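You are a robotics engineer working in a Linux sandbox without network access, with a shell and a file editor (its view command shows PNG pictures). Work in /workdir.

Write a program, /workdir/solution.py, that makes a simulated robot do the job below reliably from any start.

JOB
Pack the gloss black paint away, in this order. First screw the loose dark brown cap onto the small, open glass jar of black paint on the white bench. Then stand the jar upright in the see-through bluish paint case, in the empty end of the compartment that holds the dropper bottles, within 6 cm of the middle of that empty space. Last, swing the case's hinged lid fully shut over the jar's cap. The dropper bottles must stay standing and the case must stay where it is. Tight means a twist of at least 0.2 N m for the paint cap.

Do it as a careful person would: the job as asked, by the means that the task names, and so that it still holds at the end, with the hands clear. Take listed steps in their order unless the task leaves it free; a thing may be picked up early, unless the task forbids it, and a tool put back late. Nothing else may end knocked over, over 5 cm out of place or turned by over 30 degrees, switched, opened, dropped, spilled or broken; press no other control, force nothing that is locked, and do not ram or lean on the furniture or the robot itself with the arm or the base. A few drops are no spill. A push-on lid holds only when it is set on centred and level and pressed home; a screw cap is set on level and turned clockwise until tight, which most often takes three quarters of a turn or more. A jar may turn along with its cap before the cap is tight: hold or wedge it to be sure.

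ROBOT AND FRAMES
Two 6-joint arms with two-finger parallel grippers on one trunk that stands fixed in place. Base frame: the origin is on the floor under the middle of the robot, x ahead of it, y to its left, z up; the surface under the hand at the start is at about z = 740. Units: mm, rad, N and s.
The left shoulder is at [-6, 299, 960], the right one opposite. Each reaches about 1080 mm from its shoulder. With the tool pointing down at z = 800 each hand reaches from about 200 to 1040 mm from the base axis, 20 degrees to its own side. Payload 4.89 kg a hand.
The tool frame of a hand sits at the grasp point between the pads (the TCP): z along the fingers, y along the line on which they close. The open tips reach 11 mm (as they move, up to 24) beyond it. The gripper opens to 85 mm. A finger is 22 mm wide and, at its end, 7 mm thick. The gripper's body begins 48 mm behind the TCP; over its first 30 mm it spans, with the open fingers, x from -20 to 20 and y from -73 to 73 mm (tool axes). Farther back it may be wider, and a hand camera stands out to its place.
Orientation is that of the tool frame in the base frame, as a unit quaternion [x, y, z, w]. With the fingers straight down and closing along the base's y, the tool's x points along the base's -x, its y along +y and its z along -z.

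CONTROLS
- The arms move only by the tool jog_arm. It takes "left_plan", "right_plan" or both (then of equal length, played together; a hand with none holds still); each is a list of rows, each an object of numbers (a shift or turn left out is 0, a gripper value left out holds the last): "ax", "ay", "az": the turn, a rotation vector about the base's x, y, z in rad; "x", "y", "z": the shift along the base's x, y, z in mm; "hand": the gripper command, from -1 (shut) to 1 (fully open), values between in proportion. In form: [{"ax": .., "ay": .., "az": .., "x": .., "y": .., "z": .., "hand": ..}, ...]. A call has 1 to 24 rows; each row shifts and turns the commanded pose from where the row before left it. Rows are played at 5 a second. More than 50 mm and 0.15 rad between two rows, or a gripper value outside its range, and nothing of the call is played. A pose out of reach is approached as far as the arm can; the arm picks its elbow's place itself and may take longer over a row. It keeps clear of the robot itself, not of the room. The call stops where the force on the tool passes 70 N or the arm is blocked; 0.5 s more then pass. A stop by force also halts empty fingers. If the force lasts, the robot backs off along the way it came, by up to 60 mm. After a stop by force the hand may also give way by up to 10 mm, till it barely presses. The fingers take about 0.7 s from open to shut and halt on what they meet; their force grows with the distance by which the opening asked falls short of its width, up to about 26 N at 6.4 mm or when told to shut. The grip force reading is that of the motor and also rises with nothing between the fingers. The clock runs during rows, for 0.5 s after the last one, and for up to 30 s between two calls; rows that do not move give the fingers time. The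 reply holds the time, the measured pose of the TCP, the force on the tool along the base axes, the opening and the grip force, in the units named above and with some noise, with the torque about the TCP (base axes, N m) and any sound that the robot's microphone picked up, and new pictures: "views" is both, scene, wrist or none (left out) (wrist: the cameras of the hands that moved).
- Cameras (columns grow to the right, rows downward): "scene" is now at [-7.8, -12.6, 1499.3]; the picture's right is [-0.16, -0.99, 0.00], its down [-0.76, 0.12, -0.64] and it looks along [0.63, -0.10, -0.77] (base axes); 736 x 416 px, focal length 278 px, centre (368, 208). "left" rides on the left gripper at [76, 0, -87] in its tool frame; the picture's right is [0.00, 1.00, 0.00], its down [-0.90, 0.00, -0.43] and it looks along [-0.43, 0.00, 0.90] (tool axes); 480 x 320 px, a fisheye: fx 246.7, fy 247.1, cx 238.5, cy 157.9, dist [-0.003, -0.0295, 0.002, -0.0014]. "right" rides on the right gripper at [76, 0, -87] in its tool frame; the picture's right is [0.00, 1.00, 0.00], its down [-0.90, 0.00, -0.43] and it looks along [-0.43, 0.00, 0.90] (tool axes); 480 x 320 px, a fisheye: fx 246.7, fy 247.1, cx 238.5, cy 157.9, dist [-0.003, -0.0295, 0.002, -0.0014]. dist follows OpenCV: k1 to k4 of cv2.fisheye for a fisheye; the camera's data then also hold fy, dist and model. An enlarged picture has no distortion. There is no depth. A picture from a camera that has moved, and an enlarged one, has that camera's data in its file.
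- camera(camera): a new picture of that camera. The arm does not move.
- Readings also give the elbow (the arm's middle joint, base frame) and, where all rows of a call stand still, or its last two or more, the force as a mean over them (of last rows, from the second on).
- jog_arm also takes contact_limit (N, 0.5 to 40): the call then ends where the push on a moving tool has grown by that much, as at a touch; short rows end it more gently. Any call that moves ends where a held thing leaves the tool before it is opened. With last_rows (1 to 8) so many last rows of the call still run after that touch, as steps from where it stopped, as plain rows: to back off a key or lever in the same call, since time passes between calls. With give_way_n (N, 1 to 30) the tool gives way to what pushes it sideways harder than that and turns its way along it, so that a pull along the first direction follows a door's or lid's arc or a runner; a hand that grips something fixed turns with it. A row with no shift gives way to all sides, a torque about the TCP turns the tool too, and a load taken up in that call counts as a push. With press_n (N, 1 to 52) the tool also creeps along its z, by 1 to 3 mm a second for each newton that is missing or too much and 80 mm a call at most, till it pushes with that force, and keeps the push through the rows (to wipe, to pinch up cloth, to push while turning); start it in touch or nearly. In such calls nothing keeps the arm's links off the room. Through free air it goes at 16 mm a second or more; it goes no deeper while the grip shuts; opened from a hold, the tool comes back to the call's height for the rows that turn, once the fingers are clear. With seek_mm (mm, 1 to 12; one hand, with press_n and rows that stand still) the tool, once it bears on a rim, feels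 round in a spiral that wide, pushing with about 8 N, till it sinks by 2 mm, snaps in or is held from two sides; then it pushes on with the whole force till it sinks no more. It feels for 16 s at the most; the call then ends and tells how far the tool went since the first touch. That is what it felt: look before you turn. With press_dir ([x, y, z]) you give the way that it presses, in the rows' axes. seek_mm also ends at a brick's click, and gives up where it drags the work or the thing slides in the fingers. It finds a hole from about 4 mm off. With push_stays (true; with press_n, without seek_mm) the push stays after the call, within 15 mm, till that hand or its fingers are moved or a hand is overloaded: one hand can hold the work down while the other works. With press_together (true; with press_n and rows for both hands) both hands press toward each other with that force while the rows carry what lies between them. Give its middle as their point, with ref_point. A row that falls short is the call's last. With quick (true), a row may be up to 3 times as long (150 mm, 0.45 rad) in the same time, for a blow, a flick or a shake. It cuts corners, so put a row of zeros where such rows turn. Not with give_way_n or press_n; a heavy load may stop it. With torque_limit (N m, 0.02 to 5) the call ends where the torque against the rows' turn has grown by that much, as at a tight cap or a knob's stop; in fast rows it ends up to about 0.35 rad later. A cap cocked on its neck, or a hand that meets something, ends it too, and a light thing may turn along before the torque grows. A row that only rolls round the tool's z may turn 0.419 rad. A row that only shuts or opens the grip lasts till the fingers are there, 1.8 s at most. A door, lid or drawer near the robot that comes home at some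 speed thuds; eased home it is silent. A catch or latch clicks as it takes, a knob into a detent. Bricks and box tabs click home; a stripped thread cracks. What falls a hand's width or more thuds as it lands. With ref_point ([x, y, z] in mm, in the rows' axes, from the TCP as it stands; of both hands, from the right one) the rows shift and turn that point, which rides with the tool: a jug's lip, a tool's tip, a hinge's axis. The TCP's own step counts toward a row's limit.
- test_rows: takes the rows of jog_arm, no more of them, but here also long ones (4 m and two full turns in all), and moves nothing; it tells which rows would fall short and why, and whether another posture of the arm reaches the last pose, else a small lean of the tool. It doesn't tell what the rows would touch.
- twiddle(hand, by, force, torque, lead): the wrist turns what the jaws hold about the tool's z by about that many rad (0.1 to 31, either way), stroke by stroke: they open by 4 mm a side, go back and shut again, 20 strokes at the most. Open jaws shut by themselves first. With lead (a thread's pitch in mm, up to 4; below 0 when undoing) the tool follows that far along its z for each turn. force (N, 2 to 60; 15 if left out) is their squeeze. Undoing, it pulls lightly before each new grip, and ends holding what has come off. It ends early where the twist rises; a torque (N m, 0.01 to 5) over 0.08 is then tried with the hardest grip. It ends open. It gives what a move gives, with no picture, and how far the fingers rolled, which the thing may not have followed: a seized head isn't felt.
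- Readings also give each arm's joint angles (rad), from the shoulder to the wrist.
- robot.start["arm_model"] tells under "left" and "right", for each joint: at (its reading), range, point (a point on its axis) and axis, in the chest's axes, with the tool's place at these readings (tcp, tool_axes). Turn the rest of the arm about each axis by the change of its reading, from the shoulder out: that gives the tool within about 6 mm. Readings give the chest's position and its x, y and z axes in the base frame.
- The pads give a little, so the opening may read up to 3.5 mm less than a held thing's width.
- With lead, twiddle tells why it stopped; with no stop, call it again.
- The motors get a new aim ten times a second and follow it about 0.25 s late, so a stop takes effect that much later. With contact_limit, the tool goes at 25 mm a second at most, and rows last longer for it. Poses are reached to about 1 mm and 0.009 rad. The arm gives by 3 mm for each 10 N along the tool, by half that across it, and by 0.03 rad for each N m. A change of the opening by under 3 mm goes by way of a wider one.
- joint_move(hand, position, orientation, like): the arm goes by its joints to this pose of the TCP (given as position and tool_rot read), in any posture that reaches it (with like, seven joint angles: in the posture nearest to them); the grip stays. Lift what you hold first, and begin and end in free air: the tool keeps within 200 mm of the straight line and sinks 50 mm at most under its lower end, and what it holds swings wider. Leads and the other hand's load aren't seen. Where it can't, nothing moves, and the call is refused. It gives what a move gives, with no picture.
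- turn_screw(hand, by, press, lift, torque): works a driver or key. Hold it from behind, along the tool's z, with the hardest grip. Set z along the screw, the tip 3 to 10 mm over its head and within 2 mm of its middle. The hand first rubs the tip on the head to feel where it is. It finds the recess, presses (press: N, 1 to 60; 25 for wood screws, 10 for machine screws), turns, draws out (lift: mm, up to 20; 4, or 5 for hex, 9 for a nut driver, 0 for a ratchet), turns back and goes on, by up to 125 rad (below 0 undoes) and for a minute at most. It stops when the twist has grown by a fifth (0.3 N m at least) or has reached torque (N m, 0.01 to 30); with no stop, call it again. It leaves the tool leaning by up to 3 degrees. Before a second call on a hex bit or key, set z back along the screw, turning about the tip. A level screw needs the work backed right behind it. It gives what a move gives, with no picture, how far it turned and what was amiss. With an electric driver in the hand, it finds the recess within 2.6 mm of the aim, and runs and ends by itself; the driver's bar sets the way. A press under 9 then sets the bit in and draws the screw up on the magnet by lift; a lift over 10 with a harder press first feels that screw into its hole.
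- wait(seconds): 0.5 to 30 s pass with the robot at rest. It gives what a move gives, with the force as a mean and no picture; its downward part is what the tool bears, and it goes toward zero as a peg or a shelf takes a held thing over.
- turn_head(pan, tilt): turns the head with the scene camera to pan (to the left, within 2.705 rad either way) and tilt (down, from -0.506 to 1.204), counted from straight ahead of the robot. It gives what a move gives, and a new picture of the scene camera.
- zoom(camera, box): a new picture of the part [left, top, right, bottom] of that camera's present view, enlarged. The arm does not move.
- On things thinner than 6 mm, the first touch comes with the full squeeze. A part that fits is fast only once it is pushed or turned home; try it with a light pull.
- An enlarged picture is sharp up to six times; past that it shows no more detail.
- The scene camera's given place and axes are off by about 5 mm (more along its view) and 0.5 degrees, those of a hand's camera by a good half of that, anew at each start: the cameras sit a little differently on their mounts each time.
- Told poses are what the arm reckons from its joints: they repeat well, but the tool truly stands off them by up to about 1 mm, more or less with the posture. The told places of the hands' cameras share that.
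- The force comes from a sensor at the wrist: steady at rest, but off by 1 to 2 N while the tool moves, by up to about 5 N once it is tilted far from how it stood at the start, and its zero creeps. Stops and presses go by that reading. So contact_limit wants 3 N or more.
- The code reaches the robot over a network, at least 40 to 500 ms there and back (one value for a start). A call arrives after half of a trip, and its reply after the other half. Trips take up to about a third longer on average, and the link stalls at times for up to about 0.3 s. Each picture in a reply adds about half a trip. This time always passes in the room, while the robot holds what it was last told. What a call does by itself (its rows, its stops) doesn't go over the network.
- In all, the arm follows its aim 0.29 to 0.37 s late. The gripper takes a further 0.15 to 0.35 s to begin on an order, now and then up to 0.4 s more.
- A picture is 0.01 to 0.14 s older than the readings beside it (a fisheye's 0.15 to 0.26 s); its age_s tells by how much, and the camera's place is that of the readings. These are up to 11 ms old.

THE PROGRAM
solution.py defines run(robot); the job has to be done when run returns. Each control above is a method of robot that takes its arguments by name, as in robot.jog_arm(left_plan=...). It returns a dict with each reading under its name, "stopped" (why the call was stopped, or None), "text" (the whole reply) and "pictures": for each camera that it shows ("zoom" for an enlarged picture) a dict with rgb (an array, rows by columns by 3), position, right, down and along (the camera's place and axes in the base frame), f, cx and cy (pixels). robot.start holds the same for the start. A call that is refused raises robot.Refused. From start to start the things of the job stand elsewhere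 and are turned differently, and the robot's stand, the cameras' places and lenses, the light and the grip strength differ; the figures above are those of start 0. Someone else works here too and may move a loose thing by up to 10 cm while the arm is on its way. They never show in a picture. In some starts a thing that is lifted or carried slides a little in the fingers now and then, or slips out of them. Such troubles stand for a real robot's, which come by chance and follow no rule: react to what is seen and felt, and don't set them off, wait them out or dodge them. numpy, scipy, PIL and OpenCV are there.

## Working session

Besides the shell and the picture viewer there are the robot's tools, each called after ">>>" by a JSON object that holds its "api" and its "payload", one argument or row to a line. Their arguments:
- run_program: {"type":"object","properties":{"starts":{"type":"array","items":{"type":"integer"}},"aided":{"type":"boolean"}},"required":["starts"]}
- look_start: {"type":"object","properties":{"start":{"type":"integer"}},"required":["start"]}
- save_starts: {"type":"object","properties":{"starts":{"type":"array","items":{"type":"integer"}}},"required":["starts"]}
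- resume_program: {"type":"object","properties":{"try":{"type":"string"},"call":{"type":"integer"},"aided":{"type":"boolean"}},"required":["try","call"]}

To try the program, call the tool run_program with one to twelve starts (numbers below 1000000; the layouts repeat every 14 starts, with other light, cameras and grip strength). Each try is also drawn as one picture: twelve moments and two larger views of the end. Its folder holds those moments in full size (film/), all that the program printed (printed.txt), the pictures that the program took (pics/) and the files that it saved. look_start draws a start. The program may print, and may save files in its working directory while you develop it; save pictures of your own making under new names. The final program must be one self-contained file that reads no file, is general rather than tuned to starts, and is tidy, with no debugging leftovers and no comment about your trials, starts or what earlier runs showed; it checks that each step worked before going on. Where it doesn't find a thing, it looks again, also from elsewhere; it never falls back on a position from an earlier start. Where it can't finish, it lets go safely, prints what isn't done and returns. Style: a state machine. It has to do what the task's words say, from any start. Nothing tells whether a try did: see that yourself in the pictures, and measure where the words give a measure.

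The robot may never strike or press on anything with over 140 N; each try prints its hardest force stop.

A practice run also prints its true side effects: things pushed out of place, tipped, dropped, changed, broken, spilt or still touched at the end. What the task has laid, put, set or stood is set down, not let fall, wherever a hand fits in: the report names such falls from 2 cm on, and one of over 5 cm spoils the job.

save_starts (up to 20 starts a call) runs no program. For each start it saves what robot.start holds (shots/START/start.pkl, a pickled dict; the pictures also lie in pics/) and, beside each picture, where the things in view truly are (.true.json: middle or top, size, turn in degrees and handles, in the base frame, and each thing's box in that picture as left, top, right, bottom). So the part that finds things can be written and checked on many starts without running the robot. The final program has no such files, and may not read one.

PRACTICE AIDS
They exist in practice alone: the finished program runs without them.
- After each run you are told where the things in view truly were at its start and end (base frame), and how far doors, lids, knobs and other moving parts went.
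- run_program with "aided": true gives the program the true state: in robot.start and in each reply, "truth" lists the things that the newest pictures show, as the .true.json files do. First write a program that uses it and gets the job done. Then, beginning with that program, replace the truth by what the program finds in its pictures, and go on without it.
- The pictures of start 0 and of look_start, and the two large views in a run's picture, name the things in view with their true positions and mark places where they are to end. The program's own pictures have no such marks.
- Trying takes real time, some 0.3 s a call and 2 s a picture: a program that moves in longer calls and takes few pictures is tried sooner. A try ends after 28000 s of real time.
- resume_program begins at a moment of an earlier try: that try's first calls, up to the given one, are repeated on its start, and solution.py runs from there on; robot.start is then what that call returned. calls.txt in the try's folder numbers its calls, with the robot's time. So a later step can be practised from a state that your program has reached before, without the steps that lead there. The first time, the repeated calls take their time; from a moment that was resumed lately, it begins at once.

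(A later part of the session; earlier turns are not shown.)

```bash
cd /workdir; cat dev/build.sh; wc -l src/*.py; cat src/a_head.py src/b_vision.py
```

```text
#!/bin/bash
cd /workdir
if [ $# = 0 ]; then cat src/a_head.py src/b_vision.py src/c_motion.py src/d_job.py | grep -v '#dbg$' > solution.py
else cat src/a_head.py src/b_vision.py src/c_motion.py src/d_job.py > solution.py; fi
for t in "$@"; do cat dev/tail_$t.py >> solution.py; done
python3 -m py_compile solution.py
  120 src/a_head.py
  213 src/b_vision.py
  220 src/c_motion.py
  481 src/d_job.py
 1034 total
"""Cap the paint jar, stand it in the paint case and shut the case's lid.

The left hand finds the things, sets the cap on and runs it down. The right hand holds the
jar for the last, tight twist and afterwards guides the lid down. Lengths are in mm.
"""
from collections import Counter
from itertools import dropwhile

import cv2
import numpy as np
from scipy import ndimage, optimize
from scipy.spatial.transform import Rotation

UP = np.array([0.0, 0.0, 1.0])
BENCH = 740.0

# The jar and its cap.
JAR_RADIUS, JAR_HEIGHT = 17.0, 47.0
CAP_RADIUS, CAP_HEIGHT = 16.5, 17.0
NECK_BORE, NECK_FOOT = 11.85, 31.0      # inner radius of the neck, and the height where it begins
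CAPPED_HEIGHT = 50.0
BROWN = 0.25                    # log of red over blue by which the cap stands out from the bench
SEAT_DEPTH = 11.0               # how far the cap drops over the neck before its thread takes
TIGHT_TWIST = 0.30              # N m, comfortably above the 0.2 asked for

# The case, from the middle of its bottle compartment: u toward the hinge, v to the left.
CASE_FRONT, CASE_BACK, CASE_SIDE = -155.0, 84.0, 194.0
CASE_FLOOR, CASE_RIM = BENCH + 4, BENCH + 87
POCKET = (-74.0, 80.0), (80.0, 186.0)           # u and v of the empty end, between walls and bottles
LID_LENGTH, LID_OPEN = 240.0, np.radians(100)

# The hands.
FINGER_TIP = 23.5               # reach of the nearly shut tips beyond the TCP
CAP_GRIP = 26.5                 # height of the TCP over the rim of a held cap
CAMERA_OUT = 76.0               # the hand camera's distance from the tool's axis
HOVER = BENCH + 85              # TCP height at which a held cap just clears the jar
HANG = CAPPED_HEIGHT - CAP_HEIGHT + CAP_GRIP    # height of the TCP over the foot of a jar held by its cap
CASE_HOVER = CASE_RIM + 40      # TCP height at which the empty fingers clear the case
ROLL_LIMIT = 2.9
BENCH_VIEWS = [(-64, 400), (-150, 380), (-64, 580), (30, 330), (-64, -330)]     # u, v of the TCP
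RIGHT_REST = np.array([330.0, -330.0, 1200.0])


class Trouble(Exception):
    """A step did not work and there is no way left to mend it."""


class Slipped(Exception):
    """What the left hand carried has left its fingers."""


# ---------------------------------------------------------------- geometry

def unit(vector):
    return vector / np.linalg.norm(vector)


def heading(angle):
    return np.array([np.cos(angle), np.sin(angle), 0.0])


def at(place, z):
    return np.array([place[0], place[1], z], float)


def apart(a, b):
    """Distance between two places, seen from above."""
    return float(np.hypot(a[0] - b[0], a[1] - b[1]))


def wrap(angle):
    return (angle + np.pi) % (2 * np.pi) - np.pi


def turn(rotation_vector):
    return Rotation.from_rotvec(rotation_vector).as_matrix()


def tool_axes(yaw, lean=0.0):
    """Fingers down and the camera behind them as seen along yaw; lean swings the tips forward."""
    ahead, left = heading(yaw), heading(yaw + np.pi / 2)
    return turn(-lean * left) @ np.column_stack([-ahead, left, -UP])


def yaw_of(axes):
    return float(np.arctan2(-axes[0, 1], axes[1, 1]))


def box_distance(points, low, high):
    """Signed distance of points from an axis-parallel box."""
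    out = np.maximum(np.array(low) - points, points - np.array(high))
    return np.linalg.norm(np.maximum(out, 0), axis=-1) + np.minimum(out.max(axis=-1), 0)


class Case:
    """Where the paint case stands and how far its lid is open."""

    def __init__(self, x, y, yaw):
        self.origin, self.yaw = np.array([x, y, 0.0]), yaw
        self.u, self.v = heading(yaw), heading(yaw + np.pi / 2)
        self.axes = np.column_stack([self.u, self.v, UP])
        self.lid = LID_OPEN

    def world(self, points):
        return np.asarray(points, float) @ self.axes.T + self.origin

    def local(self, points):
        return (np.asarray(points, float) - self.origin) @ self.axes

    def distance(self, points):
        """Distance of points from the case's lid and from its body, which is solid but for the empty end."""
        local = self.local(points)
        body = box_distance(local, [CASE_FRONT, -CASE_SIDE, 0], [CASE_BACK, CASE_SIDE, CASE_RIM])
        low, high = np.transpose(POCKET + ((0, 2 * CASE_RIM),))
        body = np.maximum(body, -box_distance(local, low, high))
        on_lid = (local - [CASE_BACK, 0, CASE_RIM]) @ turn([0, self.lid, 0])
        lid = box_distance(on_lid, [-LID_LENGTH - 5, -CASE_SIDE, -10], [0, CASE_SIDE, 8])
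        return np.minimum(body, lid)


# ---------------------------------------------------------------- pictures

class Picture:
    """A picture with its camera; shift corrects the camera's told place."""

    def __init__(self, data, shift=(0, 0, 0)):
        self.data = data
        self.rgb = np.asarray(data["rgb"], np.float32)
        self.axes = np.column_stack([data["right"], data["down"], data["along"]])
        self.place = np.asarray(data["position"], float) + shift

    def project(self, points):
        """Pixels (column, row) of points; those behind the camera fall far outside."""
        x, y, z = np.moveaxis((np.asarray(points, float) - self.place) @ self.axes, -1, 0)
        if self.data.get("model") == "fisheye":
            out = np.hypot(x, y) + 1e-9
            angle = np.arctan2(out, z)
            scale = angle * (1 + sum(k * angle ** (2 * n + 2) for n, k in enumerate(self.data["dist"]))) / out
            seen = angle < 1.05
        else:
            scale, seen = 1 / np.maximum(z, 1e-9), z > 1
        pixels = np.stack([self.data["cx"] + self.data["f"] * x * scale,
                           self.data["cy"] + self.data.get("fy", self.data["f"]) * y * scale], axis=-1)
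        return np.where(seen[..., None], pixels, -1000.0)

    def sample(self, points, image=None):
        """Colours (or values of image) at a grid of points; NaN where they are out of view."""
        pixels = np.clip(self.project(points), -1000, 5000).astype(np.float32)
        return cv2.remap(self.rgb if image is None else image, pixels[..., 0], pixels[..., 1],
                         cv2.INTER_LINEAR, borderValue=(np.nan,) * 3)

    def top_view(self, centre, half, step):
        """Points of a level square about centre, and their colours."""
        side = np.arange(-half, half + step / 2, step)
        points = np.stack(np.meshgrid(centre[0] + side, centre[1] + side, [centre[2]]), axis=-1)[:, :, 0]
        return points, self.sample(points)


def ring_kernels(radius):
    """Two kernels that, applied to the column and row gradients, give the mean outward slope on a circle."""
    side = np.arange(-int(radius) - 3, int(radius) + 4)
    x, y = np.meshgrid(side, side)
    out = np.hypot(x, y) + 1e-9
    ring = np.exp(-0.5 * (out - radius) ** 2)
    ring /= ring.sum()
    return (ring * x / out).astype(np.float32), (ring * y / out).astype(np.float32)


def find_disc(picture, guess, radius, reach):
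    """The middle of the best dark disc of this radius on the level of guess."""
    step = 0.6
    points, rgb = picture.top_view(guess, reach + radius + 3, step)
    grey = np.log(rgb.mean(axis=-1) + 12)
    slopes = [np.nan_to_num(ndimage.gaussian_filter(grey, 1.0, order=order)) for order in ((0, 1), (1, 0))]
    strength = np.hypot(*slopes) + 0.03
    score = sum(cv2.filter2D(slope / strength, -1, kernel, borderType=cv2.BORDER_CONSTANT)
                for slope, kernel in zip(slopes, ring_kernels(radius / step)))
    return points[np.unravel_index(np.argmax(score), score.shape)]


def edge_radii(picture, centre, radius, angles, sign, span):
    """At each angle, the radius of the sharpest step (sign 1: brighter outside) on the level of centre."""
    radii = radius + np.arange(-span - 0.6, span + 0.65, 0.05)
    rays = np.column_stack([np.cos(angles), np.sin(angles), np.zeros(len(angles))])
    grey = picture.sample(centre + radii[None, :, None] * rays[:, None]).mean(axis=-1)
    slope = sign * ndimage.gaussian_filter(grey, (0.6, 3), order=(0, 1), mode="nearest")[:, 12:-12]
    best = np.argmax(np.nan_to_num(slope), axis=1)
    found = ~np.isnan(slope).any(axis=1) & (best > 0) & (best < slope.shape[1] - 1)
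    return np.where(found, radii[12:-12][best], np.nan)


def fit_circle(picture, centre, radius, sign, span):
    """Refine a level circle; returns its middle, its radius and the share of it that was seen."""
    angles = np.linspace(0, 2 * np.pi, 120, endpoint=False)
    terms = np.column_stack([np.cos(angles), np.sin(angles), np.ones(len(angles))])
    centre, good = np.array(centre, float), np.zeros(len(angles), bool)
    for width in (span, 0.6, 0.5):
        radii = edge_radii(picture, centre, radius, angles, sign, width)
        seen = ~np.isnan(radii)
        if seen.sum() < 30:
            return centre, radius, 0.0
        fit = optimize.least_squares(lambda q: terms[seen] @ q - radii[seen], [0, 0, np.median(radii[seen])],
                                     loss="cauchy", f_scale=0.12).x
        good = np.abs(terms @ fit - np.nan_to_num(radii)) < 0.25
        centre[:2] += fit[:2]
        radius = fit[2]
    return centre, radius, float(good.mean())


def find_circle(picture, guess, radius, reach):
    """The middle and the apparent scale of a clean dark circle near guess, or None."""
    fits = [fit_circle(picture, find_disc(picture, guess, radius * scale, reach), radius * scale, 1, 0.07 * radius)
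            for scale in (0.955, 1.0, 1.045)]
    fits = [fit for fit in fits if abs(fit[1] / radius - 1) < 0.08 and fit[2] > 0.7]
    if not fits:
        return None
    centre, found, _ = max(fits, key=lambda fit: fit[2])
    scale = found / radius
    return at(picture.place + (centre - picture.place) / scale, guess[2]), scale


def brownness(picture, centre):
    """How much redder the patch at centre is than the bench round it."""
    points, rgb = picture.top_view(centre, 28, 2)
    out = np.linalg.norm(points - centre, axis=-1)
    red = np.log(rgb[..., 0] + 4) - np.log(rgb[..., 2] + 4)
    return float(np.nanmedian(red[out < 10]) - np.nanmedian(red[out > 24]))


def see_cap(picture, top):
    """The middle of the cap's top, near top and on its level, from straight above; None if it isn't there."""
    seen = find_circle(picture, top - UP, CAP_RADIUS - 0.3, 22)
    return at(seen[0], top[2]) if seen and brownness(picture, seen[0]) > BROWN else None


def see_jar(picture, guess):
    """The middle and the apparent scale of the foot of the open jar's neck from straight above, or None."""
    seen = find_circle(picture, at(guess, BENCH + NECK_FOOT), NECK_BORE, 22)
    return seen if seen and brownness(picture, seen[0]) < BROWN else None


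def cap_edges(picture):
    """The rows of a hand camera's picture at which the held cap begins and ends."""
    column, row = int(picture.data["cx"]), int(picture.data["cy"])
    strip = picture.rgb[row - 10:row + 100, column - 7:column + 9].mean(axis=(1, 2))
    slope = ndimage.gaussian_filter1d(ndimage.zoom(np.log(strip + 25), 10), 8, order=1)
    return np.array([np.argmin(slope[:450]), 600 + np.argmax(slope[600:])]) / 10 + row - 10


def dark_things(picture, centre, half):
    """Small dark things that stand alone on the bench, the clearest first: (place, whether brown)."""
    step = 2.0
    points, rgb = picture.top_view(at(centre, BENCH + 22), half, step)
    grey = np.log(rgb.mean(axis=-1) + 10)
    core = ndimage.gaussian_filter(np.nan_to_num(grey, nan=np.nanmin(grey)), 4 / step)
    round_it = np.sort([ndimage.shift(core, 26 / step * heading(angle)[:2], order=1)
                        for angle in np.arange(12) * np.pi / 6], axis=0)
    alone = (round_it[7] > np.nanpercentile(grey, 75) - 0.6) & (round_it[1] - core > 0.3) & ~np.isnan(grey)
    score = np.where(alone, np.tanh(round_it - core)[[0, 1, 3, 6]].mean(axis=0), 0)
    peaks = (score == ndimage.maximum_filter(score, int(44 / step))) & (score > 0.45)
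    places = points[peaks][np.argsort(-score[peaks])]
    return [(place, brownness(picture, place) > BROWN) for place in places]


def case_features(rgb):
    """How blue and how rough each spot of a top view at 4 mm a pixel is."""
    blue = np.log(rgb[..., 2] + 20) - np.log(rgb[..., 0] + 20)
    grey = np.log(rgb.mean(axis=-1) + 20)
    return blue, np.abs(grey - ndimage.uniform_filter(np.nan_to_num(grey, nan=np.nanmedian(grey)), 5))


def search_case(picture, centre, half):
    """The case's rough pose: a block of bottles, with plain blue beside and before it. None if not seen."""
    step = 4.0
    points, rgb = picture.top_view(at(centre, CASE_RIM), half, step)
    blue, rough = (np.nan_to_num(f, nan=np.nanmedian(f)).astype(np.float32) for f in case_features(rgb))
    side = np.arange(-290, 291, step)
    offsets = np.stack(np.meshgrid(side, side, [0.0]), axis=-1)[:, :, 0]
    best = (0.0, None)
    for yaw in np.radians(np.arange(-120, 121, 4)):
        local = Case(0, 0, yaw).local(offsets)

        def mean(feature, u_low, u_high, v_low, v_high):
            inside = box_distance(local, [u_low, v_low, -1], [u_high, v_high, 1]) < 0
            return cv2.filter2D(feature, -1, (inside / inside.sum()).astype(np.float32))

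        bottles, end = (-70, 70, -180, 70), (-70, 70, 85, CASE_SIDE - 5)
        front = (CASE_FRONT + 5, -85, -CASE_SIDE + 5, CASE_SIDE - 5)
        beside = mean(blue, CASE_FRONT, 40, CASE_SIDE + 10, CASE_SIDE + 60)
        contrasts = [mean(blue, *end) - beside, mean(blue, *front) - beside,
                     mean(blue, *front) - mean(blue, *bottles), mean(rough, *bottles) - mean(rough, *end),
                     mean(rough, *bottles) - mean(rough, *front)]
        score = np.prod(np.clip(contrasts, 0, 0.3), axis=0) ** (1 / len(contrasts))
        peak = np.unravel_index(np.argmax(score), score.shape)
        if score[peak] > best[0]:
            best = (score[peak], Case(*points[peak][:2], yaw))
    print("  case score", round(float(best[0]), 3))  #dbg
    return best[1] if best[0] > 0.1 else None


def fit_case(picture, case):
    """Refine the case's pose on the front and sides of its rim, seen from above; None if they don't fit."""
    marks = [((CASE_FRONT, v, CASE_RIM), (-1, 0, 0)) for v in np.linspace(-165, 165, 23)]
    marks += [((u, side * CASE_SIDE, CASE_RIM), (0, side, 0)) for side in (-1, 1) for u in np.linspace(-130, 50, 16)]
    rim, outward = np.array(marks, float).transpose(1, 0, 2)
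    terms = np.column_stack([outward[:, :2], np.cross(rim, outward)[:, 2], np.abs(outward[:, 1])])
    for span in (24, 10, 8):
        across = np.arange(-span - 4, span + 4.1, 0.5)
        lengthwise = np.cross(UP, outward)[:, None]
        rgb = np.mean([picture.sample(case.world(rim[:, None] + across[:, None] * outward[:, None] + d * lengthwise))
                       for d in (-4, -2, 0, 2, 4)], axis=0)
        dark_blue = np.log(rgb[..., 2] + 20) - 2 * np.log(rgb[..., 0] + 20)
        fall = np.nan_to_num(-ndimage.gaussian_filter1d(dark_blue, 2.5, order=1, truncate=3))[:, 8:-8]
        edge, seen = across[8:-8][fall.argmax(axis=1)], fall.max(axis=1) > 0.004
        fit = optimize.least_squares(lambda q: np.r_[(terms @ q - edge)[seen], 0.2 * q[3]], np.zeros(4),
                                     loss="soft_l1", x_scale=[1, 1, 0.01, 1]).x
        case = Case(*case.world([fit[0], fit[1], 0])[:2], case.yaw + fit[2])
    good = seen & (np.abs(terms @ fit - edge) < 2.5)
    print("  rim", good[:23].mean().round(2), good[23:39].mean().round(2), good[39:].mean().round(2), fit[3].round(1))  #dbg
    return case if min(good[:23].mean(), good[23:].mean()) > 0.5 else None


def empty_end(picture, case):
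    """The middle of the floor that the bottles leave free in their compartment, or None."""
    u, v = np.arange(-64, 65, 4.0), np.arange(-CASE_SIDE, CASE_SIDE - 15, 4.0)
    grid = np.stack(np.meshgrid(u, v, [CASE_RIM - 8]), axis=-1)[:, :, 0]
    rough = np.nanmean(case_features(picture.sample(case.world(grid)))[1], axis=1)
    taken = v[ndimage.uniform_filter1d(rough, 3) > 0.4 * np.median(rough[v < 0])]
    first, last = taken.max() + 4, CASE_SIDE - 4
    print("  free", first, last)  #dbg
    return case.world([0, (first + last) / 2, CASE_FLOOR]) if last - first > 85 else None
```

```bash
cd /workdir; cat src/c_motion.py
```

```text
# ---------------------------------------------------------------- arms

def hand_balls(width):
    """Balls (x, y, z, radius in the tool frame) that cover a hand opened to this width."""
    half = width / 2
    tip = FINGER_TIP - 13 * (width / 85) ** 3
    balls = [(0, 0, -72, 26), (0, 0, -105, 42), (0, 0, -145, 44), (0, 0, -190, 44),
             (45, 0, -105, 18), (CAMERA_OUT + 4, 0, -96, 26)]
    for side in (-1, 1):
        for x in (-7, 7):
            balls += [(x, side * (half + 3.5), tip - z, 4.5) for z in (4.5, 16, 28)]
            balls.append((x, side * (half + 9), tip - 42, 10))
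        balls += [(0, side * (half / 2 + 27), tip - 57, 16), (0, side * (half / 2 + 36), tip - 72, 17),
                  (0, side * 50, -72, 20)]
    return np.array(balls, float)


class Arm:
    """Closed-form posture of one arm, elbow up, as it stands at the start."""

    def __init__(self, start, hand):
        model = start["arm_model"][hand]
        point = np.array(model["point"]) + start["chest position"]
        tcp = np.array(model["tcp"]) + start["chest position"]
        normal = np.array(model["axis"][1])
        self.base = point[0]
        self.upper, self.fore = (np.linalg.norm(np.cross(point[b] - point[a], normal))
                                 for a, b in ((1, 3), (3, 4)))
        self.offset = (point[5] - point[0]) @ normal
        self.wrist = abs((point[6] - point[5]) @ model["axis"][5])
        self.tool = abs((tcp - point[5]) @ model["axis"][6])

    def posture(self, place, axes):
        """The last joint's roll and balls that cover the links; None if out of easy reach."""
        centre = place - self.tool * axes[:, 2]
        out = centre - self.base
        distance = np.hypot(out[0], out[1])
        if distance < abs(self.offset) + 90:
            return None
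        plane = np.arctan2(out[1], out[0]) - np.arcsin(self.offset / distance)
        ahead, normal = heading(plane), heading(plane + np.pi / 2)
        link = np.cross(axes[:, 2], normal)
        if np.linalg.norm(link) < 0.35:
            return None
        link = unit(link)
        second = centre - self.wrist * link
        first = second - self.offset * normal
        span = np.linalg.norm(first - self.base)
        if not 200 < span < self.upper + self.fore - 3:
            return None
        rise = (np.arctan2(first[2] - self.base[2], (first - self.base) @ ahead)
                + np.arccos((self.upper ** 2 + span ** 2 - self.fore ** 2) / (2 * self.upper * span)))
        elbow = self.base + self.upper * (np.cos(rise) * ahead + np.sin(rise) * UP)
        side = self.offset * normal
        links = [(self.base + side, elbow + side, 62, 7), (elbow, first, 50, 8),
                 (first - 0.15 * side, second + 0.1 * side, 48, 4), (second, centre + 15 * link, 48, 3)]
        balls = np.vstack([np.column_stack([np.linspace(a, b, n), np.full(n, r)]) for a, b, r, n in links])
        roll = np.arctan2(np.cross(axes[:, 0], link) @ axes[:, 2], -link @ axes[:, 0])
        return roll, balls


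class Body:
    """The robot: its latest readings, and moves that keep clear of the things it knows of."""

    def __init__(self, robot):
        self.robot = robot
        self.reading = robot.start
        self.arms = {hand: Arm(robot.start, hand) for hand in ("left", "right")}
        self.case = None
        self.loose = {}             # name: (x, y, top, radius) of a small thing standing free
        self.load = 0.0             # how far what the left hand carries reaches beyond its TCP

    def call(self, control, **arguments):
        try:
            reply = getattr(self.robot, control)(**arguments)
        except self.robot.Refused as refusal:
            raise Trouble(f"{control} was refused: {refusal}") from refusal
        if "left_position" in reply:
            self.reading = reply
        if self.load and self.width("left") < 25:
            raise Slipped
        return reply

    def place(self, hand):
        return np.array(self.reading[hand + "_position"], float)

    def axes(self, hand):
        return Rotation.from_quat(self.reading[hand + "_tool_rot"]).as_matrix()

    def width(self, hand):
        return self.reading[hand + "_width"]

    def balls(self, hand, place, axes, width):
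        """Balls that cover the whole arm in this pose; None if it can't take the pose."""
        posture = self.arms[hand].posture(place, axes)
        if posture is None or abs(posture[0]) > np.pi - 0.08:
            return None
        local = hand_balls(width)
        if hand == "left" and self.load:
            ring = [(11 * np.cos(a), 11 * np.sin(a), self.load - 6, 6) for a in np.arange(8) * np.pi / 4]
            local = np.vstack([local, ring])
        return np.vstack([np.column_stack([local[:, :3] @ axes.T + place, local[:, 3]]), posture[1]])

    def room(self, hand, place, axes, width=None, spare=()):
        """The least gap between the arm in this pose and anything known, but for the names in spare."""
        balls = self.balls(hand, place, axes, self.width(hand) if width is None else width)
        if balls is None:
            return -np.inf
        centres, radii = balls[:, :3], balls[:, 3]
        gaps = [np.inf]
        if "bench" not in spare:
            gaps.append((centres[:, 2] - radii).min() - BENCH)
        if self.case and "case" not in spare:
            gaps.append((self.case.distance(centres) - radii).min())
        for name, (x, y, top, radius) in self.loose.items():
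            if name not in spare:
                beside = np.hypot(centres[:, 0] - x, centres[:, 1] - y) - radius
                gaps.append((np.maximum(beside, centres[:, 2] - top) - radii).min())
        other = "right" if hand == "left" else "left"
        if other not in spare:
            theirs = self.balls(other, self.place(other), self.axes(other), self.width(other))
            if theirs is not None:
                between = np.linalg.norm(centres[:, None] - theirs[:, :3], axis=2)
                gaps.append((between - radii[:, None] - theirs[:, 3]).min() - 15)
        return min(gaps)

    def roll(self, hand, place, axes):
        posture = self.arms[hand].posture(place, axes)
        return None if posture is None else posture[0]

    def line(self, hand, start, end, step):
        """Poses from start to end, at most a row apart, turning the way the last joint allows."""
        (place, axes), (goal, goal_axes) = start, end
        swing = np.cross(axes[:, 2], goal_axes[:, 2])
        swing *= np.arctan2(np.linalg.norm(swing), axes[:, 2] @ goal_axes[:, 2]) / (np.linalg.norm(swing) + 1e-12)
        twist = Rotation.from_matrix((turn(swing) @ axes).T @ goal_axes).as_rotvec()[2]
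        rolls = self.roll(hand, place, axes), self.roll(hand, goal, goal_axes)
        if None not in rolls:
            twist += 2 * np.pi * np.round((rolls[1] - rolls[0] - twist) / (2 * np.pi))
        count = int(np.ceil(max(np.linalg.norm(goal - place) / step, np.hypot(np.linalg.norm(swing), twist) / 0.14, 1)))
        shares = np.ones(1) if count == 1 else np.r_[0.5, np.ones(count - 1), 0.5]
        return [(place + s * (goal - place), turn(s * swing) @ axes @ turn(s * twist * UP))
                for s in np.cumsum(shares) / shares.sum()]

    def jog(self, hand, rows, **options):
        """Play rows; returns why they were stopped, or None."""
        for first in range(0, len(rows), 24):
            stopped = self.call("jog_arm", **{hand + "_plan": rows[first:first + 24]}, **options)["stopped"]
            if stopped:
                return stopped
        return None

    def follow(self, hand, poses, rest=0, **options):
        """Go through poses that lie at most a row apart, then stand still for some rows."""
        rows, before = [], (self.place(hand), self.axes(hand))
        for pose in poses:
            change = np.r_[pose[0] - before[0], Rotation.from_matrix(pose[1] @ before[1].T).as_rotvec()]
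            rows.append(dict(zip(("x", "y", "z", "ax", "ay", "az"), change.tolist())))
            before = pose
        return self.jog(hand, rows + [{"x": 0.0}] * rest, **options)

    def move(self, hand, place, axes=None, step=30, **options):
        """Go straight to a pose; returns why the move was stopped, or None."""
        start = self.place(hand), self.axes(hand)
        end = np.asarray(place, float), start[1] if axes is None else axes
        return self.follow(hand, self.line(hand, start, end, step), **options)

    def route(self, hand, place, axes, spare=(), margin=4):
        """Corner poses of the lowest free way to a pose; None if there is none."""
        start, end = (self.place(hand), self.axes(hand)), (np.asarray(place, float), axes)
        first, last = self.room(hand, *start, spare=spare), self.room(hand, *end, spare=spare)
        if last < -1:
            return None
        margin = min(margin, last - 0.5, np.inf if first == -np.inf else first - 0.5)
        ways = [[end]]
        for z in (HOVER, BENCH + 130, BENCH + 200, BENCH + 370):
            high_start, high_end = at(start[0], max(z, start[0][2])), at(place, max(z, place[2]))
            ways.append([(high_start, start[1]), (high_end, axes), end])
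            if self.case:
                for u in (-40, -120):
                    via = (high_start + high_end) / 2
                    via = via + min(0, u - self.case.local(via)[0]) * self.case.u
                    ways.append([(high_start, start[1]), (via, start[1]), (via, axes), (high_end, axes), end])
        for way in ways:
            rooms = (self.room(hand, *pose, spare=spare)
                     for leg in zip([start] + way, way) for pose in self.line(hand, *leg, 15))
            if all(room >= margin for room in dropwhile(lambda room: room == first == -np.inf, rooms)):
                return way
        return None

    def travel(self, hand, place, axes, step=40, spare=(), rest=0):
        """Go to a pose round the known things; returns why the hand stopped short, or None."""
        way = self.route(hand, place, axes, spare)
        if way is None:
            return "no free way"
        poses, start = [], (self.place(hand), self.axes(hand))
        for corner in way:
            if np.linalg.norm(corner[0] - start[0]) > 0.01 or not np.allclose(corner[1], start[1]):
                poses += self.line(hand, start, corner, step)
            start = corner
        stopped = self.follow(hand, poses, rest=max(rest, not poses))
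        if not stopped and np.linalg.norm(self.place(hand) - place) > 4:
            stopped = self.move(hand, place, axes, rest=2)
            if not stopped and np.linalg.norm(self.place(hand) - place) > 4:
                return "fell short"
        return stopped

    def settle(self, hand, place, axes, within=0.35):
        """Work off what the joints' friction leaves between the tool and its aim."""
        for _ in range(5):
            if apart(self.place(hand), place) < within and abs(self.place(hand)[2] - place[2]) < 1:
                break
            self.move(hand, self.place(hand) + 0.8 * (place - self.place(hand)), axes)

    def grip(self, hand, width):
        """Open to a width, or shut with the whole force if it is 0; returns the opening."""
        self.jog(hand, [{"hand": float(width / 42.5 - 1)}])
        return self.width(hand)
```

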